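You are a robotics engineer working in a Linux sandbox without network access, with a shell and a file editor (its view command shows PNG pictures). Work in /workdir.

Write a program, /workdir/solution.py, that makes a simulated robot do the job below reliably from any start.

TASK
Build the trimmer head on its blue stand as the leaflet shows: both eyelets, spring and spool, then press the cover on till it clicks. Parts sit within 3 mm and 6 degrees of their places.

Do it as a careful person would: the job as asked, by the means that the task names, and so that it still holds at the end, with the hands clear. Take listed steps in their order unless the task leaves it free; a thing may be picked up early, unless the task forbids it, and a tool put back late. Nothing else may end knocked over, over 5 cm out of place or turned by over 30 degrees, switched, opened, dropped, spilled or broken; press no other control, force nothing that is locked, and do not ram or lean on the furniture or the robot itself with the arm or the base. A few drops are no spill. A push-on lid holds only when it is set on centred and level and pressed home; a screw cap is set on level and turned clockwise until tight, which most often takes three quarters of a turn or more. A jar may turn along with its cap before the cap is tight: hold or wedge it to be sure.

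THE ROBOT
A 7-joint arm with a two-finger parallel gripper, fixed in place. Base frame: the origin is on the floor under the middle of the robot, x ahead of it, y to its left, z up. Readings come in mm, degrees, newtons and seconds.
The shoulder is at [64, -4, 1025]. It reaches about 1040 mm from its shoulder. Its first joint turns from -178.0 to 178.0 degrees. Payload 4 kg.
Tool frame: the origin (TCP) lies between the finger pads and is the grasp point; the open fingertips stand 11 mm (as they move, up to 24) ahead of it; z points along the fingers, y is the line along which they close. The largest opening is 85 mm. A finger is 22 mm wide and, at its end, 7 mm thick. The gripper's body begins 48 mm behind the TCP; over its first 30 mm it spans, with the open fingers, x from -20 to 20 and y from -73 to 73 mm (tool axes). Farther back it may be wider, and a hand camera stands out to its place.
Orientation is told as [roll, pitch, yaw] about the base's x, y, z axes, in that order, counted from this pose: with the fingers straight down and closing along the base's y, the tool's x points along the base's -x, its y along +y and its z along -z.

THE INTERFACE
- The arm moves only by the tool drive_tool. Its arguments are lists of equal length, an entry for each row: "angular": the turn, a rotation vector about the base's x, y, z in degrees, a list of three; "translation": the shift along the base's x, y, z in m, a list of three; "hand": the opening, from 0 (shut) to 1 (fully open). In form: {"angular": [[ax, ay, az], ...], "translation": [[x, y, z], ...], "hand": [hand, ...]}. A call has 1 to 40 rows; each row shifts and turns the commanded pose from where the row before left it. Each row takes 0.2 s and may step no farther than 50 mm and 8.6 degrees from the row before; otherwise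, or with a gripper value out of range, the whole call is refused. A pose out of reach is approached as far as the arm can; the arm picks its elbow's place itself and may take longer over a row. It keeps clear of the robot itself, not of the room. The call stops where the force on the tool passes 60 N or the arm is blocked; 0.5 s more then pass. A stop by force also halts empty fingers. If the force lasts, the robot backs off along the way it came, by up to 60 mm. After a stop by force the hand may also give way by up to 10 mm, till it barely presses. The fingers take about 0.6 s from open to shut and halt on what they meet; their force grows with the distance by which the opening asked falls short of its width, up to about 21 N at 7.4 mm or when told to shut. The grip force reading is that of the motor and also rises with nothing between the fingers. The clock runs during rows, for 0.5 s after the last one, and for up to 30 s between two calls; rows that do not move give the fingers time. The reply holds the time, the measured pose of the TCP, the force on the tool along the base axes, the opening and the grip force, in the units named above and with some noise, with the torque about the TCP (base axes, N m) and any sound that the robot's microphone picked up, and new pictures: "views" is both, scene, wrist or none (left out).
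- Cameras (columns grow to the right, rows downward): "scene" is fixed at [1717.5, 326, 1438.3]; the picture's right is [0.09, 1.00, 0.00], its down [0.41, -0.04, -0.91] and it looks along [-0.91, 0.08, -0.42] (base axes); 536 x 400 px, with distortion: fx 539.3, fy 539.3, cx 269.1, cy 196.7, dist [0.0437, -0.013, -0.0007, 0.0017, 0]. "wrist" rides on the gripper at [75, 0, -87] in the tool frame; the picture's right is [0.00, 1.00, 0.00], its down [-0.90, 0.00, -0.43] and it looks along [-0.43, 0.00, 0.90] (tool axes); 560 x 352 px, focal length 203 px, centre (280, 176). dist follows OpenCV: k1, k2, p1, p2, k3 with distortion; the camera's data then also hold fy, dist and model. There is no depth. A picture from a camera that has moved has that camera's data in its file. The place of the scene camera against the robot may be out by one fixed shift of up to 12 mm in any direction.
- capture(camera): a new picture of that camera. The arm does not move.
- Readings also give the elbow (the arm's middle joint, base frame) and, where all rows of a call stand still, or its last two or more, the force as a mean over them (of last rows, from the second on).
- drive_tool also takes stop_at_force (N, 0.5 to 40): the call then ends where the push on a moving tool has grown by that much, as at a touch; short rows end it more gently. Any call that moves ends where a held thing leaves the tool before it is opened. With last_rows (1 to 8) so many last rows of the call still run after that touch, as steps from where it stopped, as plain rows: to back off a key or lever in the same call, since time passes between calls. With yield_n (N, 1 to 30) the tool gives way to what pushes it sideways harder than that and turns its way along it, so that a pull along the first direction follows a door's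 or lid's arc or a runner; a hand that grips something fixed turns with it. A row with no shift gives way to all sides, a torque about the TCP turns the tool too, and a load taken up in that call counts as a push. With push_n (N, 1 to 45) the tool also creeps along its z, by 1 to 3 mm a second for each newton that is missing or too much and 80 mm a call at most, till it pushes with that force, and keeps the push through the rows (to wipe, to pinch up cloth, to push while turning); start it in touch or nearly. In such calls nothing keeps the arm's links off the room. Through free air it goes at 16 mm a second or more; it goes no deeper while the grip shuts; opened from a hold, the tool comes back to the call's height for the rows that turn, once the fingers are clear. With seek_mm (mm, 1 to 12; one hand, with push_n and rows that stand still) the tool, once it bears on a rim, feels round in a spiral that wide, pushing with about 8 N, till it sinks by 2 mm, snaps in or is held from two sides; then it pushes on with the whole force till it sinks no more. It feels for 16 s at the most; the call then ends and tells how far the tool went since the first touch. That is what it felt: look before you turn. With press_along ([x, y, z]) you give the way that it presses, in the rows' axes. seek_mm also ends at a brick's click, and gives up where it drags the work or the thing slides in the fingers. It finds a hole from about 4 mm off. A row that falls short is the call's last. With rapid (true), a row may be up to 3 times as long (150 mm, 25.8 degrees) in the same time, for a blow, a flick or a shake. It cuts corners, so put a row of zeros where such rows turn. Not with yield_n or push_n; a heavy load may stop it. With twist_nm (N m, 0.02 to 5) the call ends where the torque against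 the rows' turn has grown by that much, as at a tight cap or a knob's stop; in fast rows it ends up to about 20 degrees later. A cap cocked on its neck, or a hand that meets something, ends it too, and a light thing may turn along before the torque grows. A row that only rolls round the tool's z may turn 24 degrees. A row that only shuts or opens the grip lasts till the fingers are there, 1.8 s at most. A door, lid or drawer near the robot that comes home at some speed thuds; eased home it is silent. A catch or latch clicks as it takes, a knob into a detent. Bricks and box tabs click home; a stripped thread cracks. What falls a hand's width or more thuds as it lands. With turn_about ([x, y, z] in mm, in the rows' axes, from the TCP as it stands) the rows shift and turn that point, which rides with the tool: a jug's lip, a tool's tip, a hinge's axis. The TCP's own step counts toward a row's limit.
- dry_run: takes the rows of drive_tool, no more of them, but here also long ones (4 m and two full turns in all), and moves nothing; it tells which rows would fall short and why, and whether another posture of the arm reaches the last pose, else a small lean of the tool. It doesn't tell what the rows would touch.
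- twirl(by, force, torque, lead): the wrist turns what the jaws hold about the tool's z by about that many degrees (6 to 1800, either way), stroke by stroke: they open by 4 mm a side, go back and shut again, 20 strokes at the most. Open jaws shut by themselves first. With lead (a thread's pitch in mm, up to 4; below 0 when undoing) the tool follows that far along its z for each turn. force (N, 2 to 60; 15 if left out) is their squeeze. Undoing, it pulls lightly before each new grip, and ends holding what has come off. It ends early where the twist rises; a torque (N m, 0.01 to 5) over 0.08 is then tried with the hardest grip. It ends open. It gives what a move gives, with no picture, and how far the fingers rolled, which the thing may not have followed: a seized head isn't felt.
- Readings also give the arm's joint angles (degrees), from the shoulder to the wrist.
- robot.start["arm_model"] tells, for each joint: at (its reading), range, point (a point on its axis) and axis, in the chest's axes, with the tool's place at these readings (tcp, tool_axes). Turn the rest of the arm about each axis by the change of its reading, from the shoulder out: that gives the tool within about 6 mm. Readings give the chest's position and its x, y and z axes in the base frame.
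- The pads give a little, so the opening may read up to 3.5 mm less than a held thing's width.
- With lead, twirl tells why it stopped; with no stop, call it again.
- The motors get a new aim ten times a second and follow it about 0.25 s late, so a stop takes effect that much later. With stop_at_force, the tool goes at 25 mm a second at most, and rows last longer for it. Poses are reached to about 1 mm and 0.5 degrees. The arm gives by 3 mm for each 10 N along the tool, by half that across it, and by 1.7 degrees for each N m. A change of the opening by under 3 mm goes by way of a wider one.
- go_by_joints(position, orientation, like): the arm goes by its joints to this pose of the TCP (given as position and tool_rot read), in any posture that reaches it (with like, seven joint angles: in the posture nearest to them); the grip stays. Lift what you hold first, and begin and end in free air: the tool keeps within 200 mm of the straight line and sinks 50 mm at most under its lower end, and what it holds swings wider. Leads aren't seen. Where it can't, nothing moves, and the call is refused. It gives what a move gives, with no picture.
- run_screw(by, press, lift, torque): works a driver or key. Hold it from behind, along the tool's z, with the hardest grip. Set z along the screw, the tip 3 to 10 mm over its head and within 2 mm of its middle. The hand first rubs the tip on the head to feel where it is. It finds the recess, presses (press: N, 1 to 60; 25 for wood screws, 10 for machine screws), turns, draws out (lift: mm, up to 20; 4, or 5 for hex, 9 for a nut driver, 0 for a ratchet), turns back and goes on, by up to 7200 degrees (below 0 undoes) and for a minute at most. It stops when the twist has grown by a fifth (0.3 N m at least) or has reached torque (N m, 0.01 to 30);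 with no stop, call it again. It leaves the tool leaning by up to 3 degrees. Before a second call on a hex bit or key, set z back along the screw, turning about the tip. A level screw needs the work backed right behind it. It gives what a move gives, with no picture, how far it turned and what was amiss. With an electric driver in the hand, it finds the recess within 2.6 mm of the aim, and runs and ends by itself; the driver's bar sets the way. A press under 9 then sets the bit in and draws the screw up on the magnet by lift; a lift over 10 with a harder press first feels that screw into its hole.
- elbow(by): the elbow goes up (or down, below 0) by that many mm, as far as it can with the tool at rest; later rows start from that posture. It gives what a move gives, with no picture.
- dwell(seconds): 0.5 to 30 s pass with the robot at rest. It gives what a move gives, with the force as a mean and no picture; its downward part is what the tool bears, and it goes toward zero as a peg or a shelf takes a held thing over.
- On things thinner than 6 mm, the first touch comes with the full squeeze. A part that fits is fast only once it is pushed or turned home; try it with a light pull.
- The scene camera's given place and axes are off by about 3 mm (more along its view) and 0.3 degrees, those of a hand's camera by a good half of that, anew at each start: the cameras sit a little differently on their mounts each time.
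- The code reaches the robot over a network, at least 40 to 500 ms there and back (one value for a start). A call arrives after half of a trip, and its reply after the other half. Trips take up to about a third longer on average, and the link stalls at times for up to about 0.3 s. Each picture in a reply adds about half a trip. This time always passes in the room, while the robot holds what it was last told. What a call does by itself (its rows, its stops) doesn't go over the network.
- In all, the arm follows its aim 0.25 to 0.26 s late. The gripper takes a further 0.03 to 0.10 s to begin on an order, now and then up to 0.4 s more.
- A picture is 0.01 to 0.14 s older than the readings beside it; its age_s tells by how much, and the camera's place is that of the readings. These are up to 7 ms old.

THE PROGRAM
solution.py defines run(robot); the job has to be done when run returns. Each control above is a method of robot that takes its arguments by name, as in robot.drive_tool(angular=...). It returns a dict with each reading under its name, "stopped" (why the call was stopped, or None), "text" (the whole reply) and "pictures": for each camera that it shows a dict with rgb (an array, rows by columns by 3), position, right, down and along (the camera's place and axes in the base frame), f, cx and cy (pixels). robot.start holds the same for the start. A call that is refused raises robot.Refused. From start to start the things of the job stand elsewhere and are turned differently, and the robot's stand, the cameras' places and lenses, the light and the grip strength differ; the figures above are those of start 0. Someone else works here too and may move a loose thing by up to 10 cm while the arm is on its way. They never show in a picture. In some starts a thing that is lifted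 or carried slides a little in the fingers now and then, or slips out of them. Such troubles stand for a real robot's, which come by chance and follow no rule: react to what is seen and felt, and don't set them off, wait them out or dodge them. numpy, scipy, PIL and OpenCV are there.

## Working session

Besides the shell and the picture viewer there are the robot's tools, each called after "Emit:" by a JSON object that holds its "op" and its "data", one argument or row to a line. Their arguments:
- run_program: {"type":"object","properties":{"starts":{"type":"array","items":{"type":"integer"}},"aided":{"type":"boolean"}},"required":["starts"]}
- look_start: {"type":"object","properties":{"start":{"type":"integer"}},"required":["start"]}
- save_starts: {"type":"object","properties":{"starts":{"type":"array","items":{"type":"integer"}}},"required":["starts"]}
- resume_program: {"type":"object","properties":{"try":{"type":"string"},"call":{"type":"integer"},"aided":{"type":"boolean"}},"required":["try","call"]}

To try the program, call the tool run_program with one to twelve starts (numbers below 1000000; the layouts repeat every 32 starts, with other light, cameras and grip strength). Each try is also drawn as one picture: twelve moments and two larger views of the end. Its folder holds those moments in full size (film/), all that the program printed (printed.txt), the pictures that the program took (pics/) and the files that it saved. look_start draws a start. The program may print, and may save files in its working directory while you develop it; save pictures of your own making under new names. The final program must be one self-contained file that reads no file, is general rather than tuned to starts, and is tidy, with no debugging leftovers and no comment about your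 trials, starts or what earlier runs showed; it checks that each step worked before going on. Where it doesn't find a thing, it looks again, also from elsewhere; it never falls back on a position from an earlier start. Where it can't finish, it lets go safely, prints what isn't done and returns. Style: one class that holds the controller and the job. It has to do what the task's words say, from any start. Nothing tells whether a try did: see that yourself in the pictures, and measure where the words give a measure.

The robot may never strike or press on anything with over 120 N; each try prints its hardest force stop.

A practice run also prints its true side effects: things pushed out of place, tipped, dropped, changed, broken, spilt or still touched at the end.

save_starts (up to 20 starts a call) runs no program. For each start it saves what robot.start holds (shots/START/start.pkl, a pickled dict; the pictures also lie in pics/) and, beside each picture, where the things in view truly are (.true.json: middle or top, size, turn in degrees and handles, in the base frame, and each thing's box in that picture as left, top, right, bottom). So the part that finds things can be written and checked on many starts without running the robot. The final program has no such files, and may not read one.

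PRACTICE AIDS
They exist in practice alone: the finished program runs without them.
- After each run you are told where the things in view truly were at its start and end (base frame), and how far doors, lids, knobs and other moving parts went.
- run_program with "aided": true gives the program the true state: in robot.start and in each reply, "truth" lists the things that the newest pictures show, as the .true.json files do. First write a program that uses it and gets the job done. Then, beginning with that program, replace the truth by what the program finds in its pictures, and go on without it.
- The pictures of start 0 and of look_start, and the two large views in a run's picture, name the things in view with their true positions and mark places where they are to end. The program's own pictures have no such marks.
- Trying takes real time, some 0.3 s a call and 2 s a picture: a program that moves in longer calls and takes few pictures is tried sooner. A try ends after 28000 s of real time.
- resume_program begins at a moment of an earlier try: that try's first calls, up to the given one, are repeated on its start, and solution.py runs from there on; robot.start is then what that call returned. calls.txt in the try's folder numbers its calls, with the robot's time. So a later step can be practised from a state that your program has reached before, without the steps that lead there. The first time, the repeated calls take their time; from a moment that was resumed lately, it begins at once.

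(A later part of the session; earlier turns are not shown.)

```bash
cd /workdir && cat src/a_head.py src/b_geom.py src/c_motion.py
```

```text
"""Builds the trimmer head on its stand: both eyelets, spring, spool, then the cover.

Lengths are in mm and angles in degrees; a pose is a 4 x 4 matrix in the base frame.
Things are found by laying edge models over pictures from the wrist camera.
"""
import re
from itertools import product
from types import SimpleNamespace

import cv2
import numpy as np
from scipy.spatial.transform import Rotation

UP = np.array([0.0, 0.0, 1.0])

# The arm and its hand.
HAND_DOWN = np.diag([-1.0, 1.0, -1.0])
CAMERA_IN_TOOL = np.array([75.0, 0.0, -87.0])
FULL_OPENING, PAD_HALF = 85.0, 11.0
UPPER_ARM, FOREARM, HAND_LENGTH, WRIST_REACH = 420.8, 314.4, 309.5, 729.0
FARTHEST, SPARE, PUSH_GIVE = 920.0, 4.0, 11.0

# Housing: origin in the middle of its rim, eyelet slots on x, cover notches on y.
RIM_HEIGHT, RIM_INNER, RIM_OUTER, HOUSING_DEPTH = 82.0, 50.0, 54.0, 37.0
SLOT_HALF, SLOT_DEPTH, POST_END, NOTCH_ANGLE = 6.6, 18.0, 13.0, 76.4
SLOT_RADIUS, SHAFT_RADIUS, SHAFT_TOP = 52.0, 6.0, 11.0
BASE_SIZE = np.array([150.0, 120.0, 10.0])

# The loose parts have their origin in the middle of their top.
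EYELET_SIZE, WEB_SIZE = np.array([10.0, 20.0, 18.0]), np.array([5.0, 12.0])
SPRING_RADIUS, SPRING_HEIGHT, WIRE = 10.7, 22.0, 1.5
KNOB_RADIUS, FLANGE_RADIUS, FLANGE_DROP, SPOOL_HEIGHT = 20.0, 42.0, 28.4, 61.0
HOLE_RADIUS, COLLAR_RADIUS, DISC_RADIUS, DISC_DROP = 22.9, 28.0, 55.1, 17.8
COVER_HEIGHT, TAB_RADIUS, TAB_HALF, COLLAR_FLATS = 36.0, 54.0, 11, range(15, 360, 30)
SPOOL_SEAT, COVER_SEAT = 28.5, 21.0
DRUM_HALF, FLANGE_THICKNESS, BORE_RADIUS, TAB_LENGTH, LYING_TILT = 16.3, 3.0, 12.0, 15.0, 122.0

# The leaflet leans back from its foot, which lies along its x.
BOARD_HALF, BOARD_HEIGHT, BOARD_LEAN, BOARD_DEPTH, PROP_HALF = 210.0, 265.0, 153.0, 193.0, 135.0

# Other things on the bench are low; a part is lifted over them before it is carried.
TRAY_HEIGHT, CLUTTER_HEIGHT, LIFT, HOVER, RETREAT = 11.5, 26.0, 38.0, 24.0, 55.0


class TrimmerBuilder:
    """Holds the arm's controller, the vision and the job."""

    def __init__(self, robot):
        self.robot = robot
        self.reading = robot.start
        joints = np.array(robot.start["arm_model"]["point"])
        self.shoulder = robot.start["chest position"] + np.append(joints[0, :2], joints[1, 2])
        self.opening = FULL_OPENING
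        self.camera_fix = np.zeros(6)
        self.hand_shapes = {}
        self.bench = self.board = self.held = self.in_hand = None
        self.sync_aim()
        self.far_views, self.near_views, self.surveys, self.blocked = [], [], 0, []
        self.slid = np.zeros(3)
        self.picked_at, self.latched, self.slot_side = None, False, self.bearing(0)

        self.housing = self.part(
            "housing", self.housing_edges, "red", [(RIM_OUTER, 0), (RIM_OUTER, -HOUSING_DEPTH)],
            stances=[self.pose(yaw=yaw) for yaw in sorted(range(-90, 90, 6), key=abs)],
            freedom=[3, 3, 5, 0, 0, 4])
        self.shaft = self.part("shaft", None, "red", [(SHAFT_RADIUS, 0)],
                               width=2 * SHAFT_RADIUS, grip=20)
        self.eyelet = self.part(
            "eyelet", self.eyelet_edges, "shiny", [(11.2, 0), (11.2, -EYELET_SIZE[2])],
            stances=[self.pose(yaw=yaw) for yaw in range(0, 180, 10)],
            freedom=[2, 2, 2, 0, 0, 5], width=EYELET_SIZE[0], grip=11,
            seats=[self.pose((side * SLOT_RADIUS, 0, 0)) for side in (1, -1)],
            turns=(0, 180), entry=SLOT_DEPTH, caught=SLOT_DEPTH - 1, slack=8,
            nudges=[self.pose((x, y, 0)) for x, y in
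                    ((0, 0), (0, 1), (0, -1), (0.8, 0), (-0.8, 0), (0, 2.2), (0, -2.2))])
        around = [self.pose()] + [self.pose(self.bearing(a) * 2.5) for a in (0, 180, 90, 270)]
        self.spring = self.part(
            "spring", self.spring_edges, "shiny",
            [(SPRING_RADIUS, 0), (SPRING_RADIUS, -SPRING_HEIGHT)],
            stances=[self.pose()], freedom=[2, 2, 0, 0, 0, 0], width=2 * SPRING_RADIUS, grip=16,
            seats=[self.pose(UP * (SPRING_HEIGHT - HOUSING_DEPTH))],
            turns=range(0, 360, 15), entry=HOUSING_DEPTH + SHAFT_TOP, caught=40, slack=12,
            nudges=around)
        self.spool = self.part(
            "spool", self.spool_edges, "pale",
            [(KNOB_RADIUS + 1.5, 0), (FLANGE_RADIUS, -FLANGE_DROP), (FLANGE_RADIUS, -SPOOL_HEIGHT)],
            stances=self.leans(FLANGE_DROP), usual=1, freedom=[3, 3, 4, 5, 5, 0],
            width=2 * KNOB_RADIUS + 2, grip=23, seats=[self.pose(UP * SPOOL_SEAT)],
            turns=range(0, 360, 15), entry=SPOOL_HEIGHT + SHAFT_TOP - SPOOL_SEAT,
            caught=15, slack=15, nudges=around)
        self.cover = self.part(
            "cover", self.cover_edges, "yellow",
            [(COLLAR_RADIUS, 0), (DISC_RADIUS, 3 - DISC_DROP), (DISC_RADIUS, -COVER_HEIGHT)],
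            stances=self.leans(DISC_DROP), usual=1, freedom=[3, 3, 6, 6, 6, 0],
            width=2 * COLLAR_RADIUS + 1, grip=14, seats=[self.pose(UP * COVER_SEAT)],
            turns=(0, 180), entry=SPOOL_SEAT, caught=13, slack=4,
            nudges=[self.pose(yaw=yaw) for yaw in (0, 0, 3, -3)]
            + [self.pose(self.bearing(way) * 1.5) for way in (0, 180, 90, 270)])

        # A dropped spool may lie on its side, a dropped cover on its collar. These have their
        # origin in the middle of the drum and of the disc.
        self.spool.overturned = self.part(
            "spool", self.lying_spool_edges, "orange", [(48, 46), (48, -38)],
            stances=[self.pose(yaw=yaw) @ self.pose(axes=self.turned([0, tilt - LYING_TILT, 0]))
                     for tilt in (180, 125, 92, 108, 138, 152, 166)
                     for yaw in range(0, 360, 12 if tilt < 180 else 360)],
            usual=61, freedom=[4, 4, 4, 6, 6, 6], width=2 * DRUM_HALF, grip=17,
            seats=[self.pose(UP * 20)], holds=self.drum_holds(),
            up=self.turned([0, LYING_TILT, 0]) @ UP, falls_from=42)
        self.cover.overturned = self.part(
            "cover", self.upturned_cover_edges, "yellow",
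            [(DISC_RADIUS, TAB_LENGTH), (DISC_RADIUS, TAB_LENGTH - COVER_HEIGHT)],
            stances=self.leans(0), usual=1, freedom=[3, 3, 6, 6, 6, 0],
            width=DISC_RADIUS - HOLE_RADIUS, grip=25, seats=[self.pose(UP * 15)],
            holds=self.disc_holds(), up=-UP, falls_from=60)

    @staticmethod
    def part(name, edges, tint, rings, usual=None, **traits):
        """What is known of a part.

        rings: radii and heights of circles that enclose it.
        stances: poses that look different; a first guess tries only the `usual` first ones.
        freedom: how far a first guess may be off. width, grip: how wide and deep it is held.
        turns: the turns at which it fits. entry: how far over its seat it begins to engage.
        caught: how far over its seat it is surely guided. slack: where it may be let go.
        nudges: where to try it, one after the other.
        holds: where the tool can take it overturned. up: the way that should point up.
        falls_from: a tilt from which it falls upright.
        """
        return SimpleNamespace(name=name, edges=edges, tint=tint, rings=rings, usual=usual,
                               radius=rings[-1][0], height=-rings[-1][1], small=rings[-1][0] < 20,
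                               pose=None, mounted=False, handled=False, overturned=None,
                               views=[], ruled_out=[], **traits)

    # -------------------------------------------------------------- geometry

    @staticmethod
    def turned(vector):
        """Rotation matrix of a rotation vector."""
        return Rotation.from_rotvec(np.asarray(vector, float), degrees=True).as_matrix()

    @staticmethod
    def turn_between(start, end):
        return Rotation.from_matrix(end[:3, :3] @ start[:3, :3].T).as_rotvec(degrees=True)

    @classmethod
    def pose(cls, position=(0, 0, 0), yaw=0.0, axes=None):
        pose = np.eye(4)
        pose[:3, :3] = cls.turned(UP * yaw) if axes is None else axes
        pose[:3, 3] = position
        return pose

    @classmethod
    def raised(cls, pose, by):
        return cls.pose(UP * by) @ pose

    @classmethod
    def swung(cls, pivot, turn):
        """The motion that turns things about a point."""
        return cls.pose(pivot, axes=cls.turned(turn)) @ cls.pose(-pivot)

    @classmethod
    def leans(cls, drop):
        """Poses that lean every way about a point that far below the origin, upright first."""
        return [cls.swung(-UP * drop, cls.bearing(360 * way / count) * lean)
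                for lean, count in ((0, 1), (8, 6), (16, 12), (24, 16), (32, 16))
                for way in range(count)]

    @staticmethod
    def apply(pose, points):
        return np.asarray(points, float) @ pose[:3, :3].T + pose[:3, 3]

    @staticmethod
    def heading(vector):
        return float(np.degrees(np.arctan2(vector[1], vector[0])))

    @staticmethod
    def bearing(angle):
        return np.array([np.cos(np.radians(angle)), np.sin(np.radians(angle)), 0.0])

    @staticmethod
    def wrapped(angle, period=360.0):
        return (angle + period / 2) % period - period / 2

    @staticmethod
    def tilt(axis):
        return float(np.degrees(np.arctan2(np.hypot(axis[0], axis[1]), axis[2])))

    @staticmethod
    def apart(one, other):
        """Distance between two points as seen from above."""
        return np.linalg.norm((np.asarray(one) - other)[..., :2], axis=-1)

    @staticmethod
    def lattice(half, step, heights=(0.0,)):
        """Points of a square grid round the origin."""
        ticks = np.arange(-(half // step), half // step + 1) * float(step)
        return np.stack(np.meshgrid(ticks, ticks, heights, indexing="ij"), -1).reshape(-1, 3)

    def azimuth(self, point):
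        return self.heading(point - self.shoulder)

    # ---------------------------------------------------------------- motion

    @property
    def tool(self):
        axes = Rotation.from_euler("xyz", self.reading["tool_rot"], degrees=True).as_matrix()
        return self.pose(self.reading["position"], axes=axes @ HAND_DOWN)

    @property
    def width(self):
        return float(self.reading["gripper_width"])

    def station(self, tool, last_joint=0.0):
        """A tool pose as position, yaw and lean; the yaw counts the last joint's whole turns."""
        lean = self.bearing(self.heading(tool[:3, 2]) - 90) * self.tilt(-tool[:3, 2])
        yaw = self.heading(self.turned(-lean) @ -tool[:3, 0])
        near = self.azimuth(tool[:3, 3]) - 180 + last_joint
        return np.concatenate([tool[:3, 3], [near + self.wrapped(yaw - near)], lean])

    def tool_at(self, station):
        return self.pose(station[:3], axes=self.turned(station[4:])
                         @ self.turned(UP * station[3]) @ HAND_DOWN)

    def leaning(self, point, yaw, lean):
        """The hand at a point, turned by yaw, its fingers leant away from the shoulder."""
        return self.tool_at(np.r_[point, yaw, self.bearing(self.azimuth(point) - 90) * lean])

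    def between(self, start, end, step):
        """Tool poses on the way from one station to another, which bends round the shoulder."""
        change = end - start
        count = max(np.linalg.norm(change[:3]) / step,
                    (abs(change[3]) + np.linalg.norm(change[4:])) / 8)
        ends = np.array([np.r_[self.azimuth(station[:3]), self.apart(station[:3], self.shoulder),
                               station[2:]] for station in (start, end)])
        stations = np.linspace(*ends, int(np.ceil(count)) + 1)
        for station in stations:
            station[:2] = (self.shoulder + self.bearing(station[0]) * station[1])[:2]
        return [self.tool_at(station) for station in stations]

    def sync_aim(self):
        """Takes the measured pose as the commanded one."""
        self.aim = self.station(self.tool, self.reading["joint angles"][6])

    def drive(self, station=None, step=35.0, rest=0, **options):
        """Goes to a station and stands for `rest` rows. False if it was stopped."""
        station = self.aim if station is None else station
        poses = self.between(self.aim, station, step)
        poses += poses[-1:] * max(rest, len(poses) == 1)
        shifts = [((b - a)[:3, 3] / 1000).tolist() for a, b in zip(poses, poses[1:])]
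        turns = [self.turn_between(a, b).round(6).tolist() for a, b in zip(poses, poses[1:])]
        for first in range(0, len(shifts), 40):
            rows = slice(first, first + 40)
            self.reading = self.robot.drive_tool(
                angular=turns[rows], translation=shifts[rows],
                hand=[self.opening / FULL_OPENING] * len(shifts[rows]), **options)
            self.listen()
            stopped = self.reading["stopped"] or "out of reach" in self.reading["text"]
            if self.held and self.width < 0.6 * self.held.width:
                self.lose_part()
            if stopped:
                self.sync_aim()
                return False
        self.aim = station
        return True

    def listen(self):
        """Follows the cover's latch by its sounds: it snaps home and pops off."""
        for sound in re.findall(r"\b(snap|click|pop)\b", self.reading["text"]):
            self.latched = self.spool.mounted and sound != "pop"

    def lose_part(self):
        """Notes where the held part has fallen and opens the empty fingers."""
        part, self.held, self.housing.views = self.held, None, []
        part.pose = self.resting(part, self.tool[:3, 3])
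        self.sync_aim()
        self.set_opening(FULL_OPENING)
        raise RuntimeError(f"the {part.name} slipped out of the fingers")

    def shift(self, by, turn=(0, 0, 0), **options):
        return self.drive(self.aim + np.r_[by, turn[2], turn[0], turn[1], 0], **options)

    def lower(self, by, force, step=2.5):
        """Goes down gently. False if something pushed back that hard on the way."""
        return self.shift(-UP * by, step=step, stop_at_force=force)

    def settle(self, goal, tolerance=0.4):
        """Nudges the aim till the fingertips are where the goal pose has them, or touch."""
        for _ in range(8):
            miss = self.apply(goal - self.tool, UP * 30)
            turn = self.turn_between(self.tool, goal)
            if np.linalg.norm(miss * [1, 1, 0.4]) < tolerance and abs(turn).max() < 1 \
                    or np.linalg.norm(self.reading["ft_force"]) > 7:
                return
            self.shift(miss * (1 if np.linalg.norm(miss) > 3 else 0.7),
                       turn * (1 if abs(turn).max() > 2 else 0.5), step=10, rest=2)

    def straighten(self):
        """Brings an elbow that has swung aside back up; else joint 1 may run into its end."""
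        if abs(self.reading["joint angles"][2]) < 20:
            return
        for _ in range(10):
            if self.drive(self.overhead(self.aim, self.shoulder[2] + 120)):
                break
        for turn in (0, 20, -20, 40):
            azimuth = float(np.clip(self.azimuth(self.aim[:3]), -15, 45) + turn)
            try:
                self.reading = self.robot.go_by_joints(
                    position=(self.shoulder + self.bearing(azimuth) * 440 + UP * 120).tolist(),
                    orientation=[0, 0, self.wrapped(azimuth - 180)],
                    like=[azimuth, 20, 0, 70, 0, 90, 0])
            except self.robot.Refused:
                continue
            self.sync_aim()
            return

    def set_opening(self, opening):
        self.opening = float(np.clip(opening, 0.0, FULL_OPENING))
        self.drive(rest=2)
```

```bash
cd /workdir && cat src/h_handle.py src/i_job.py
```

```text
    # -------------------------------------------------------- handling parts

    def grip_of(self, part, turn, slant, depth):
        """A way to hold a part: the tool in its frame, slanted about the line of closing."""
        width = part.width
        if part is self.eyelet:
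            width = abs(self.bearing(turn + 90)) @ EYELET_SIZE
        axes = self.turned(UP * turn) @ HAND_DOWN @ self.turned([0, slant, 0])
        tip = -UP * (depth - PAD_HALF * abs(axes[2, 0]) * 0.85)
        return SimpleNamespace(
            tool=self.pose(tip - axes[:, 2] * self.tip_reach(width), axes=axes),
            width=width, depth=depth, opening=round(width + (15 if part.small else 22)),
            mounts=part is not self.eyelet or (abs(slant) < 20 and turn % 180 == 90))

    def clutter(self, part, tool, opening):
        """How much edge the part's picture shows where the fingertips will come down and close."""
        spots = [(x, side * (opening / 2 + y), self.tip_reach(opening))
                 for x in range(-12, 13, 2) for y in np.arange(-3.5, 9, 1.5) for side in (1, -1)]
        pixels = self.project(part.views[0], self.apply(tool, spots))
        return self.sample(part.views[0].tints["edge"], pixels).mean()

    def plan_grip(self, part, seat=None):
        """The best way to take the part where it stands, fit for its seat if there is one."""
        best = None, np.inf
        turns = COLLAR_FLATS if part is self.cover else range(0, 360, 15)
        depths = {part.grip, min(part.grip, max(6, part.pose[2, 3] - self.bench - TRAY_HEIGHT))}
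        for turn, slant, depth in product(turns, (0, 8, 16, 24, 32, 40, -10, -20), depths):
            grip = self.grip_of(part, turn, slant, depth)
            tool = part.pose @ grip.tool
            if not (self.reachable(tool) and self.reachable(self.raised(tool, LIFT))):
                continue
            points = self.apply(tool, self.hand_points(grip.opening))
            room = min(self.clearance(points + UP * rise, ignore=part) for rise in (0, LIFT))
            if room < 3 or points[:, 2].min() < self.bench + 3:
                continue
            cost = abs(slant) / 10 + max(0, 15 - room) / 4 \
                + abs(self.heading(self.forearm(tool))) / 200
            cost += 30 * sum(self.apart(tool[:3, 3], other[:3, 3]) < 25
                             and abs(tool[:3, 1] @ other[:3, 1]) > 0.9 for other in self.blocked)
            if part is self.shaft:
                cost += abs(self.wrapped(turn, 180)) / 8
            elif part.small:
                cost += (part.grip - depth) / 4 \
                    + self.clutter(part, tool, grip.opening) * (4 if depth == min(depths) else 12)
            if seat is not None and grip.mounts and cost < best[1]:
                seating = self.plan_seat(part, seat, np.linalg.inv(grip.tool), SPARE)[1]
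                grip.mounts = seating < 15
                cost += seating if grip.mounts else 0
            if not grip.mounts:
                cost += 15 + abs(self.wrapped(turn, 90)) / 20 * (part is self.eyelet)
            if cost < best[1]:
                best = grip, cost
        if best[0] is None:
            raise RuntimeError(f"the hand cannot get at the {part.name}")
        return best[0]

    def seat_room(self, part, tool, spare):
        """Room for the hand that brings a part down to this pose; very little if out of reach."""
        if not all(self.reachable(self.raised(tool, rise), spare)
                   for rise in (0, part.entry + HOVER)):
            return -20.0
        points = self.apply(tool, self.hand_points(round(part.width + 12)))
        ignore = None if part is self.spring else self.housing
        return min(self.clearance(points + UP * rise, ignore) for rise in (0, 30, 60))

    def plan_seat(self, part, seat, in_hand, spare=0):
        """The seat, turned the way that suits the hand best, and the cost of that way."""
        best = None, np.inf
        for turn in part.turns:
            turned = seat @ self.pose(yaw=turn)
            tool = self.housing.pose @ turned @ np.linalg.inv(in_hand)
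            room = self.seat_room(part, tool, spare)
            if room > spare - 7:
                cost = max(0, 25 - room) ** 2 / 100 + abs(self.heading(self.forearm(tool))) / 200
                best = min(best, (turned, cost), key=lambda way: way[1])
        return best

    def grasp(self, part, grip):
        """Comes down on a part from just above and shuts the fingers on it."""
        goal = part.pose @ grip.tool
        self.settle(self.raised(goal, grip.depth + 5), 0.8)
        self.lower(grip.depth + 5, 5, step=3)
        short = self.tool[2, 3] - goal[2, 3]
        if short > 0.4 * grip.depth:
            self.blocked.append(goal)
            self.shift(UP * (LIFT - short))
            raise RuntimeError(f"the fingers met something beside the {part.name}")
        self.settle(self.raised(goal, short + 0.5 if self.reading["stopped"] else 0))
        self.set_opening(0)
        if not grip.width - 4.5 < self.width < grip.width + 3 and grip.mounts \
                or self.width < 0.6 * part.width:
            self.set_opening(grip.opening)
            self.shift(UP * LIFT)
            raise RuntimeError(f"the fingers did not close on the {part.name}")

    def take(self, part, grip):
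        """Takes a last look from just above, grips the part and lifts it."""
        self.set_opening(grip.opening)
        self.travel(self.raised(part.pose @ grip.tool, LIFT))
        last = self.sight(part, [self.snap()])
        if self.search(part.edges, [part.pose], self.lattice(1, 1, range(-5, 6)), last)[1] < 0.4:
            raise RuntimeError(f"the {part.name} is no longer where it was")
        if part is not self.spring:
            part.pose = self.fit(part.edges, part.pose, part.views + last, part.freedom)
        self.grasp(part, grip)
        part.handled = True
        self.lift(part)
        self.in_hand[1, 3] = 0

    def lift(self, part):
        """Lifts a gripped part; one that has fallen under the housing is drawn out first."""
        self.held, self.picked_at = part, self.tool
        self.in_hand = np.linalg.inv(self.tool) @ part.pose
        away = (part.pose - self.housing.pose)[:3, 3]
        overlap = RIM_OUTER + part.radius + 3 - self.apart(away, 0)
        if not part.small and away[2] < 0 < overlap < part.radius:
            self.shift(self.bearing(self.heading(away)) * overlap + UP * 6, step=5)
        self.shift(UP * LIFT, step=15)

    def release(self):
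        """Lets go where the part stands and draws the fingers up from it."""
        part, self.held = self.held, None
        part.pose, self.housing.views = self.tool @ self.in_hand, []
        self.set_opening(self.width + (10 if part.small else 16))
        self.drive(self.overhead(self.aim, self.aim[2] + part.grip + 12), step=15)

    def put_down(self):
        """Lowers the held part till it stands on something, and lets go."""
        self.lower(self.aim[2] - self.bench, 3, step=2)
        self.release()

    def set_down(self, goal):
        """Stands the held part down with the tool at about this pose."""
        if self.apart(self.aim[:3], self.housing.pose[:3, 3]) < 70:
            self.drive(self.overhead(self.aim, self.housing.pose[2, 3] + 95), step=15)
        self.travel(self.raised(goal, LIFT))
        self.put_down()

    def free_spot(self, part):
        """A flat, empty place on the tray, well within reach and confirmed by a close look."""
        views = self.look_round(self.middle(), (-90, 40), (70, -70), 240)
        for other in (self.spool, self.cover):
            if other.overturned.pose is None:
                self.place(other, views, self.middle(), 400)
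        points = np.append(self.middle()[:2], self.bench + 4) + self.lattice(300, 3)
        side = round(len(points) ** 0.5)

        def flat_radius(views):
            views = self.masked(views)
            flat = (self.tint_at(views, "blue", points)[0] > 0.25) \
                & (self.tint_at(views, "edge", points)[0] < 0.3) \
                & (self.apart(points, self.housing.pose[:3, 3]) > 100)
            flat = np.uint8(flat).reshape(side, side)
            return 3 * cv2.distanceTransform(flat, cv2.DIST_L2, 3).ravel()
        merits = np.minimum(flat_radius(views), part.radius + 24) \
            - self.apart(points, part.pose[:3, 3]) / 100
        for other in self.large_parts(but=part):
            gaps = self.apart(points, other.pose[:3, 3]) - other.radius
            merits -= np.maximum(0, part.radius + 54 - gaps) / 3
        merits[self.apart(points, self.shoulder) > 685] = -np.inf
        for _ in range(5):
            best = merits.argmax()
            spot = points[best]
            if flat_radius(self.look(spot, spot + UP * 170))[best] > 20:
                return spot
            merits[self.apart(points, spot) < 30] = -np.inf
        raise RuntimeError("there is no free place on the tray")

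    def move_aside(self, part, grip):
        """Stands a part that cannot be held rightly where it is on a free place."""
        spot = self.free_spot(part) + UP * part.height
        self.take(part, grip)
        goals = [self.pose(spot, yaw) @ np.linalg.inv(self.in_hand) for yaw in range(0, 360, 15)]
        goals = [goal for goal in goals
                 if self.reachable(goal) and self.reachable(self.raised(goal, LIFT))]
        if not goals:
            raise RuntimeError("the free place is out of reach")
        self.set_down(max(goals, key=lambda goal: min(
            25, self.clearance(self.apply(goal, self.hand_points(grip.opening))))
            - abs(self.heading(self.forearm(goal))) / 30))
        part.pose = self.pose(part.pose[:3, 3], self.heading(part.pose[:3, 0]))

    def drum_holds(self):
        """Tool poses across the flanges of a lying spool, beside its knob."""
        back = self.pose(-UP * (KNOB_RADIUS + 5 + self.tip_reach(2 * DRUM_HALF)))
        return [self.pose(axes=self.turned([0, LYING_TILT, 0]) @ self.turned(UP * around)
                          @ self.turned([0, 90, 0]) @ self.turned(UP * flip)) @ back
                for around in range(-60, 61, 15) for flip in (90, 270)]

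    def disc_holds(self):
        """Slanted tool poses on an upturned cover, one finger in its hole and one at its edge."""
        holds, middle = [], (DISC_RADIUS + HOLE_RADIUS) / 2
        for turn, slant in product((0, 180), (-55, -45, -35, 35, 45, 55)):
            axes = self.turned(UP * turn) @ HAND_DOWN @ self.turned([0, slant, 0])
            corner = axes @ [-PAD_HALF * np.sign(slant), 0, self.tip_reach(33)]
            holds.append(self.pose((0, middle, -9) - corner, axes=axes))
        return [self.pose(yaw=around) @ hold for around in range(0, 360, 20) for hold in holds]

    def plan_turn(self, lying, spot, opening):
        """Tool poses at which to take an overturned part and to let it fall upright on a spot."""
        def cost(tool):
            way = [self.raised(tool @ self.pose(-UP * back), rise)
                   for back in (0, RETREAT) for rise in (0, 80)]
            if not all(self.reachable(pose, SPARE) for pose in way):
                return np.inf
            points = np.concatenate([self.apply(pose, self.hand_points(opening)) for pose in way])
            room = min(self.clearance(points, ignore=lying), points[:, 2].min() - self.bench - 4)
            return np.inf if room < 2 else max(0, 20 - room) / 4 + self.tilt(-tool[:3, 2]) / 30 \
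                + abs(self.heading(self.forearm(tool))) / 100

        best = None, np.inf
        for hold in lying.holds:
            start, up = lying.pose @ hold, HAND_DOWN @ hold[:3, :3].T @ lying.up
            lean = self.bearing(self.heading(up) - 90) * (self.tilt(up) - lying.falls_from)
            for yaw in range(0, 360, 20) if cost(start) < best[1] else ():
                end = self.pose(yaw=yaw) @ self.pose(axes=self.turned(lean) @ HAND_DOWN)
                end[:3, 3] = spot + UP * 45 + self.bearing(self.heading(end[:3, 2])) * 32 \
                    - (end @ np.linalg.inv(hold))[:3, 3]
                best = min(best, ((start, end), cost(start) + cost(end)), key=lambda way: way[1])
        if best[0] is None:
            raise RuntimeError(f"the hand cannot get at the overturned {lying.name}")
        return best[0]

    def topple(self, lying):
        """Pushes at the flange of a spool that stands on its knob, so that it lies down."""
        centre = lying.pose[:3, 3] + UP * (DRUM_HALF - 8 + self.tip_reach(0))
        away, yaw = self.heading(centre - self.housing.pose[:3, 3]), self.azimuth(centre) - 180
        self.set_opening(0)
        for way, turn in product(away + np.array([70, -70, 100, -100, 30, -30]), (0, 90, -90)):
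            start = self.leaning(centre - self.bearing(way) * 70, yaw + turn, 0)
            if self.reachable(start, SPARE) and self.room(start) > 5:
                self.travel(start)
                self.shift(self.bearing(way) * 60, step=3, stop_at_force=8)
                self.shift(UP * LIFT * 2 - self.bearing(way) * 20, step=10)
                return

    def turn_over(self, part):
        """Takes an overturned part, stands it on its edge and lets it tip onto its foot."""
        lying, back = part.overturned, self.pose(-UP * RETREAT)
        if part is self.spool and self.tilt(lying.pose[:3, :3] @ lying.up) > 152:
            self.topple(lying)
            raise RuntimeError("the spool stood on its knob")
        spot, opening = self.free_spot(lying), round(lying.width + 22)
        start, end = self.plan_turn(lying, spot, opening)
        self.set_opening(opening)
        self.travel(start @ back)
        self.settle(start @ back, 0.8)
        if self.shift(start[:3, 2] * RETREAT, step=3, stop_at_force=6):
            self.set_opening(0)
        if abs(self.width - lying.width) > 8:
            self.set_opening(opening)
            self.shift(-start[:3, 2] * RETREAT, step=5)
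            raise RuntimeError(f"the fingers did not close on the overturned {part.name}")
        self.lift(lying)
        self.travel(self.raised(end, LIFT))
        self.lower(LIFT + 25, 3, step=2)
        self.shift(self.bearing(self.heading(end[:3, 2])) * -18 - UP * 15, step=2, stop_at_force=7)
        self.held, lying.pose, part.pose = None, None, self.resting(part, spot)
        self.set_opening(opening)
        self.shift(-end[:3, 2] * RETREAT, step=3)
        self.drive(self.overhead(self.aim, self.aim[2] + 60), step=10)

    def least_room(self, housing):
        """The least room that the hand would have at the seats, were the housing at this pose."""
        jobs = [(self.spool, self.spool.seats[0], product(range(0, 360, 45), [0]))]
        if not self.eyelet.mounted:
            jobs += [(self.eyelet, seat, product((90, 270), (0, 8, 16, -10)))
                     for seat in self.eyelet.seats]

        def room(part, seat, way):
            tool = housing @ seat @ self.grip_of(part, *way, part.grip).tool
            return self.seat_room(part, tool, SPARE + 2)
        return min(max(room(part, seat, way) for way in ways) for part, seat, ways in jobs)

    def plan_slide(self):
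        """The shift of the stand, over bare bench, that gives the hand the most room."""
        pose = self.housing.pose
        views = self.masked(self.look_round(pose[:3, 3], (-70, 70), (-70, 70), 280))
        points = self.apply(pose, self.lattice(150, 3, [-RIM_HEIGHT]))
        edge, seen = self.tint_at(views, "edge", points)

        def under(shift, margin):
            local = self.apply(np.linalg.inv(pose), points - shift)
            return (abs(local[:, :2]) < BASE_SIZE[:2] / 2 + margin).all(1)
        taken = ((edge > 0.3) | (seen == 0)) & ~under(0, 10)

        def merit(shift):
            in_the_way = (taken & (under(shift, 6) | under(shift / 2, 6))).sum()
            room = self.least_room(self.pose(shift) @ pose)
            return min(room, 16) - in_the_way / 3 - np.linalg.norm(shift) / 15
        shifts = [self.bearing(way) * far for way in range(0, 360, 20) for far in (20, 31, 42)]
        return max([np.zeros(3)] + [shift for shift in shifts
                                    if np.linalg.norm(self.slid + shift) < 43], key=merit)

    def make_room(self):
        """Pushes the stand a little by its shaft, where the hand would not fit or reach."""
        if self.least_room(self.housing.pose) > 8 or self.is_on_housing(self.spool):
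            return
        shift = self.plan_slide()
        if not shift.any():
            return
        self.find(self.housing)
        top = self.apply(self.housing.pose, UP * SHAFT_TOP)
        self.shaft.pose = self.pose(top, self.heading(shift) - 90)
        grip = self.plan_grip(self.shaft)
        self.set_opening(grip.opening)
        self.travel(self.raised(self.shaft.pose @ grip.tool, LIFT))
        self.housing.views = []
        self.grasp(self.shaft, grip)
        give = self.bearing(self.heading(shift)) * PUSH_GIVE
        if self.shift(shift + give, step=3, stop_at_force=32):
            self.shift(-give, step=3)
        self.set_opening(grip.opening)
        self.drive(self.overhead(self.aim, self.aim[2] + LIFT), step=15)
        self.housing.pose = self.pose(shift) @ self.housing.pose
        self.find(self.housing)
        self.slid += (self.housing.pose[:3, 3] - top) * [1, 1, 0]

    def check_grip(self, part):
        """Takes a picture and measures how a large part sits in the fingers, as it may slide."""
        view = self.snap(with_load=True)
        if not part.small:
            pads = UP * self.tip_reach(self.width)
            poses = [self.tool @ self.swung(pads, [0, swing, 0]) @ self.in_hand
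                     for swing in range(-16, 17, 4)]
            pose = self.recognise(part, poses, self.lattice(6, 1.5, range(-12, 5, 2)), [view])
            if pose is not None:
                self.in_hand = np.linalg.inv(self.tool) @ pose
        return self.without(view, self.hull(part, self.tool @ self.in_hand))

    def check_housing(self, view):
        """Sees that the housing is where it was. Where the load hides it, touch has to tell."""
        housing = self.housing
        view, = self.sight(housing, [view])
        shown = self.in_clear(view, self.outline(housing.edges, housing.pose, view)[1]).sum()
        if shown >= 24 and self.support(housing.edges, housing.pose, [view]) < 0.35:
            housing.views = []
            raise RuntimeError("the housing is not where it was")

    def insert(self, part, seat):
        """Carries the held part over its seat and lowers it in, trying anew where it sticks."""
        def goal(rise, nudge=np.eye(4)):
            return self.raised(self.housing.pose @ seat @ nudge, rise) @ np.linalg.inv(self.in_hand)

        def gap():
            return (self.tool @ self.in_hand - self.housing.pose @ seat)[2, 3]

        seat, _ = self.plan_seat(part, seat, self.in_hand)
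        if seat is None:
            raise RuntimeError("the housing is out of the hand's reach")
        self.travel(goal(part.entry + HOVER))
        self.check_housing(self.check_grip(part))
        rise = part.entry + (3 if part.small else 6)
        for nudge in part.nudges:
            self.settle(goal(rise, nudge), 0.3 if part is self.eyelet else 0.6)
            if self.lower(gap() + 10, 4, step=1.5 if part is self.eyelet else 2.5):
                break
            if 1 < gap() < part.caught:
                self.lower(gap() + 9, 10, step=2)
            if gap() >= part.slack and not part.small:
                self.check_grip(part)
            if gap() < part.slack or self.latched:
                return
            rise = min(part.entry + 9, gap()) + (3 if part.small else 6)
            self.shift(UP * (rise - gap()), step=5)
        self.housing.views = []
        raise RuntimeError(f"the {part.name} does not go in")

    # --------------------------------------------------------------- the job

    def is_seated(self, part, seat):
        """Whether pictures of the housing, newer than the last handling, show the part there."""
        if not self.housing.views:
            self.find(self.housing)
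        target, views = self.housing.pose @ seat, self.housing.views
        pose = self.fit(part.edges, target, views, [1.5, 1.5, 3, 3, 3, 3 * (part is self.eyelet)])
        off = np.linalg.inv(target) @ pose
        return self.support(part.edges, pose, views) > 0.48 \
            and np.linalg.norm(off[:3, 3]) < 3.5 and self.tilt(off[:3, 2]) < 5

    def is_on_housing(self, part):
        """Whether a large part was last known to lie on the housing, and so hides it."""
        return not part.small and part.pose is not None and self.housing.pose is not None \
            and self.apart(part.pose[:3, 3], self.housing.pose[:3, 3]) < 50

    def fetch(self, part, seat):
        """Finds the part and takes it so that it can be mounted."""
        if part.handled and part.overturned and self.is_overturned(part):
            self.turn_over(part)
        for _ in range(4):
            self.find(part)
            if part is self.cover:
                self.find_tabs()
            grip = self.plan_grip(part, seat)
            if grip.mounts:
                self.take(part, grip)
                return
            self.move_aside(part, grip)
        raise RuntimeError(f"the {part.name} cannot be held rightly")

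    def mount(self, part):
        """Fills each seat of this kind of part, and sees that it is filled."""
        for seat in part.seats:
            if not self.is_seated(part, seat):
                self.make_room()
                self.fetch(part, seat)
                self.insert(part, seat)
                self.release()
                if not self.is_seated(part, seat):
                    raise RuntimeError(f"the {part.name} is not on its seat")
            if part.small and self.is_on_seat(part, seat):
                part.pose = None
        if not all(self.is_seated(part, seat) for seat in part.seats):
            raise RuntimeError(f"one {part.name} has left its seat")
        part.mounted = True
        if part is self.spool:
            part.pose = self.housing.pose @ part.seats[0]

    def is_on_seat(self, part, seat):
        """Whether the part's last known place is this seat."""
        return part.pose is not None \
            and self.apart(part.pose[:3, 3], (self.housing.pose @ seat)[:3, 3]) < 10

    def close_head(self):
        """Sets the cover on, presses it till it has clicked, and tries it with a light pull."""
        cover = self.cover
        if not self.latched:
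            if not self.housing.views and not self.is_on_housing(cover):
                self.find(self.housing)
            self.fetch(cover, cover.seats[0])
            self.insert(cover, cover.seats[0])
            for force in (12, 20, 30, 40):
                self.lower(force + 6, force, step=2)
                if self.latched:
                    self.shift(UP * 7, step=1, stop_at_force=2.5)
                if self.latched:
                    break
            self.release()
        if not self.latched:
            raise RuntimeError("the cover does not click home")
        self.find(cover)
        height = cover.pose[2, 3] - self.housing.pose[2, 3]
        if height > COVER_SEAT + 3 or height < COVER_SEAT - 6 or self.tilt(cover.pose[:3, 2]) > 4:
            self.latched = False
            raise RuntimeError("the cover is not level on its seat")

    def let_go(self):
        """Puts what is held back where it came from or, failing that, down where the hand is."""
        for way in (lambda: self.set_down(self.picked_at), self.put_down):
            try:
                if self.held:
                    way()
            except (RuntimeError, self.robot.Refused) as setback:
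                print(f"While putting the part down, {setback}.")

    def attempt(self, step, *details):
        """Does a step; after a setback, looks over the bench and begins it anew."""
        for setbacks in range(8):
            try:
                if setbacks or not self.surveys:
                    self.survey()
                step(*details)
                return True
            except (RuntimeError, ValueError, self.robot.Refused) as setback:
                print(f"Setback: {setback}.")
                self.let_go()
        return False

    def build(self):
        steps = [("measuring the housing", self.calibrate),
                 ("eyelets", self.mount, self.eyelet),
                 ("spring", self.mount, self.spring),
                 ("spool", self.mount, self.spool),
                 ("cover", self.close_head)]
        while steps and self.attempt(*steps[0][1:]):
            print(f"Done: {steps.pop(0)[0]}.")
        if steps:
            print(f"Not done: {', '.join(step[0] for step in steps)}.")
        self.drive(self.overhead(self.aim, self.aim[2] + 60))
```

```bash
cd /workdir && cat src/exp4.py && cat src/dev.py
```

```text
_cal=Dev.calibrate
def cal(s):
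    _cal(s)
    # practice only: drag the stand to an awkward place first
    H=s.housing.pose; best=None
    for way in range(0,360,20):
        for far in (50,70,90):
            d=s.bearing(way)*far; P=s.pose(d)@H
            foot=s.apply(P,[(x,y,-80) for x in(-75,-40,0,40,75) for y in(-60,-30,0,30,60)])
            q=s.apply(np.linalg.inv(s.board),foot)
            if ((abs(q[:,0])<218)&(q[:,1]>-8)&(q[:,1]<200)).any(): continue
            T=[t for l in s.log for t in l['truth'] if 'size' in t and 'stand' not in t['name'] and 'leaflet' not in t['name']]
            if any((abs(s.apply(np.linalg.inv(s.pose(t['centre'],t['yaw'])),foot)[:,:2])<np.array(t['size'][:2])/2+18).all(1).any() for t in T): continue
            if foot[:,:2].sum(1).min()<H[:2,3].sum()-130: continue
            r=s.least_room(P)-far/100
            if best is None or r<best[0]: best=r,d
    s.p('awkward',best)
    if best and best[0]<5:
        lr,ps=s.least_room,s.plan_slide
        s.least_room=lambda p:0; s.plan_slide=lambda:best[1]
        s.make_room(); del s.least_room,s.plan_slide; s.slid=np.zeros(3)
Dev.calibrate=cal


import pickle, time, traceback
np.set_printoptions(precision=1, suppress=True, linewidth=200)
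class Dev(TrimmerBuilder):
    def __init__(s,robot):
        s.log=[]; s.stack=['top']; s.T={}; s.calls=0; s.maxf=0; s.seen=None
        super().__init__(robot)
    def snap(s,*a,**k):
        v=super().snap(*a,**k)
        s.log.append(dict(name='/'.join(s.stack[-3:]),pic={k:v for k,v in s.reading['pictures']['wrist'].items()},tool=s.tool,w=s.width,fix=s.camera_fix.copy(),t=s.reading['clock'],truth=s.reading.get('truth'),
            held=s.held and s.held.name,in_hand=s.in_hand,bench=s.bench,board=s.board,poses={p.name:p.pose for p in(s.housing,s.eyelet,s.spring,s.spool,s.cover)}))
        return v
    def save(s):
        for l in s.log: l['pic']['rgb']=cv2.imencode('.jpg',l['pic']['rgb'],[cv2.IMWRITE_JPEG_QUALITY,98,cv2.IMWRITE_JPEG_SAMPLING_FACTOR,cv2.IMWRITE_JPEG_SAMPLING_FACTOR_444])[1]
        pickle.dump(s.log,open('log.pkl','wb'))
    def p(s,*a): print(' '*len(s.stack)+'#%d c%d'%(len(s.log)-1,s.calls),*a)
    def extra(s):
        l=s.reading; return ' | '.join(x for x in l['text'].split('\n') if x.split(':')[0] not in('clock','position','tool_rot','ft_force','torque','gripper_width','finger_force','joint angles','elbow','chest position','chest axes','mean force','truth') and not x.startswith(('joints allow','picture','wrist')))[:160]
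    def say(s,t=''):
        l=s.reading; s.p(t,np.array(l['position']),'F',l['ft_force'],'w',l['gripper_width'],s.extra())
    def drive(s,*a,**k):
        s.calls+=1
        try: r=super().drive(*a,**k)
        except RuntimeError: s.say('LOST'); raise
        e=s.tool[:3,3]-s.aim[:3]; s.j3=max(getattr(s,'j3',0),abs(s.reading['joint angles'][2])*(len(s.log)>0)); s.maxf=max(s.maxf,np.linalg.norm(s.reading['ft_force'])*(not s.latched))
        if not r or 'heard' in s.reading['text'] or 'click' in s.reading['text']: s.say('stop' if not r else 'heard')
        elif np.linalg.norm(e)>7 and np.linalg.norm(s.reading['ft_force'])<4: s.say('OFF %s j %s'%(e,s.reading['joint angles']))
        return r
    def err(s,name,pose):
        T=[t for t in (s.reading.get('truth') or []) if name.replace('housing','stand').split('_')[-1] in t['name'] and 'centre' in t]
        o='%s y%.1f t%.1f'%(pose[:3,3],s.heading(pose[:3,0]),s.tilt(pose[:3,2]))
        if T:
            mid=s.apply(pose,-UP*dict(housing=36,eyelet=9,spring=11,spool=30.5,cover=18).get(name,0)); t=min(T,key=lambda t:np.linalg.norm(t['centre']-mid))
            o+=' ERR %s yaw %.1f tilt%s'%(mid-t['centre'],s.wrapped(s.heading(pose[:3,0])-t['yaw'],180),t['tilt'])
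        return o
    def support(s,model,pose,views):
        r=super().support(model,pose,views); n=model.__name__[:-6]
        if n!='board': s.lastsup=r,s.err(n,pose)
        if s.stack[-1]=='recognise': s.rec.append((r,n,pose))
        elif n=='board' or s.stack[-1]=='calibrate': s.mins.append(round(float(r),2))
        elif s.stack[-1]!='is_seated': s.p(s.stack[-1],n,'sup %.2f'%r,s.err(n,pose))
        return r
    mins=[]
    def recognise(s,*a):
        s.rec=[]; s.stack.append('recognise')
        try: r=super().recognise(*a)
        finally: s.stack.pop()
        x,n,pose=max(s.rec,key=lambda q:q[0])
        if s.stack[-1]!='calibrate': s.p(s.stack[-1],n,'sup %.2f'%x,s.err(n,pose))
        return r
    def search(s,model,*a):
        r=super().search(model,*a)
        if s.stack[-1] in('take',): s.p('last',model.__name__[:-6],'%.2f'%r[1],r[0][:3,3])
        return r
    def keep(s,part,pose,views):
        if not views: s.p('placed',part.name,s.err(part.name,pose))
        super().keep(part,pose,views)
    def tab_turn(s,*a):
        r=super().tab_turn(*a); s.p('tabs %.1f %.2f'%r); return r
    def release(s):
        s.p('release',s.err(s.held.name,s.tool@s.in_hand),'F',s.reading['ft_force'],'rel',s.apply(np.linalg.inv(s.housing.pose)@s.tool,s.in_hand[:3,3])); super().release()
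    def attempt(s,*a):
        s.fails=getattr(s,'fails',0)
        return super().attempt(*a)
    def let_go(s):
        s.fails+=1
        if s.fails>MAXFAIL: raise SystemError('too many')
        super().let_go()
MAXFAIL=5
def traced(n):
    f=getattr(Dev,n)
    def g(s,*a,**k):
        s.stack.append(n)
        if n=='take': s.p('take',a[0].name,'slant %.0f'%s.tilt(-a[1].tool[:3,2]),'turn %.0f'%s.heading(-a[1].tool[:3,0]),'d%.0f'%a[1].depth,a[1].mounts,s.err(a[0].name,a[0].pose))
        if n in('survey','look_round','move_aside','insert','set_down','turn_over'): s.p(n)
        try: r=f(s,*a,**k)
        finally: s.stack.pop()
        if n=='plan_slide': s.p('slide',r,'room %.0f -> %.0f'%(s.least_room(s.housing.pose),s.least_room(s.pose(r)@s.housing.pose)))
        if n=='calibrate': s.p('cal',s.camera_fix,s.err('housing',s.housing.pose),'board',s.board is not None,s.mins); s.mins.clear()
        if n=='is_overturned': s.p('overturned',r)
        if n=='plan_turn': s.p('turn',a[1],s.station(r[0]),s.station(r[1]))
        if n=='take': s.p('held w',s.width,s.in_hand[:3,3],s.err(a[0].name,a[0].pose))
        if n=='check_grip': s.p('hover w',s.width,s.in_hand[:3,3],s.err(a[0].name,s.tool@s.in_hand))
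        if n=='is_seated' and s.seen!=(len(s.log),a[0].name,a[1][0,3]): s.p('seated',a[0].name,r,'%.2f'%s.lastsup[0],s.lastsup[1] if r else ''); s.seen=(len(s.log),a[0].name,a[1][0,3])
        return r
    setattr(Dev,n,g)
for n in 'turn_over plan_turn is_overturned survey look_round inspect calibrate find_tabs take set_down free_spot move_aside plan_slide check_grip check_housing insert is_seated close_head find_board'.split(): traced(n)
def run(robot):
    b=Dev(robot); t=time.time()
    import io,contextlib
    f=io.StringIO()
    try:
        with contextlib.redirect_stdout(f): b.build()
    except SystemError: print('GAVE UP')
    finally:
        b.save(); open('trace.txt','w').write(f.getvalue())
        print(' '.join(l for l in f.getvalue().split('\n') if l[:1].isupper() and not l.startswith('Done')), 'done',f.getvalue().count('Done:'),'calls',b.calls,'pics',len(b.log),'real %.0f j3 %.0f F %.0f'%(time.time()-t,b.j3,b.maxf))
```

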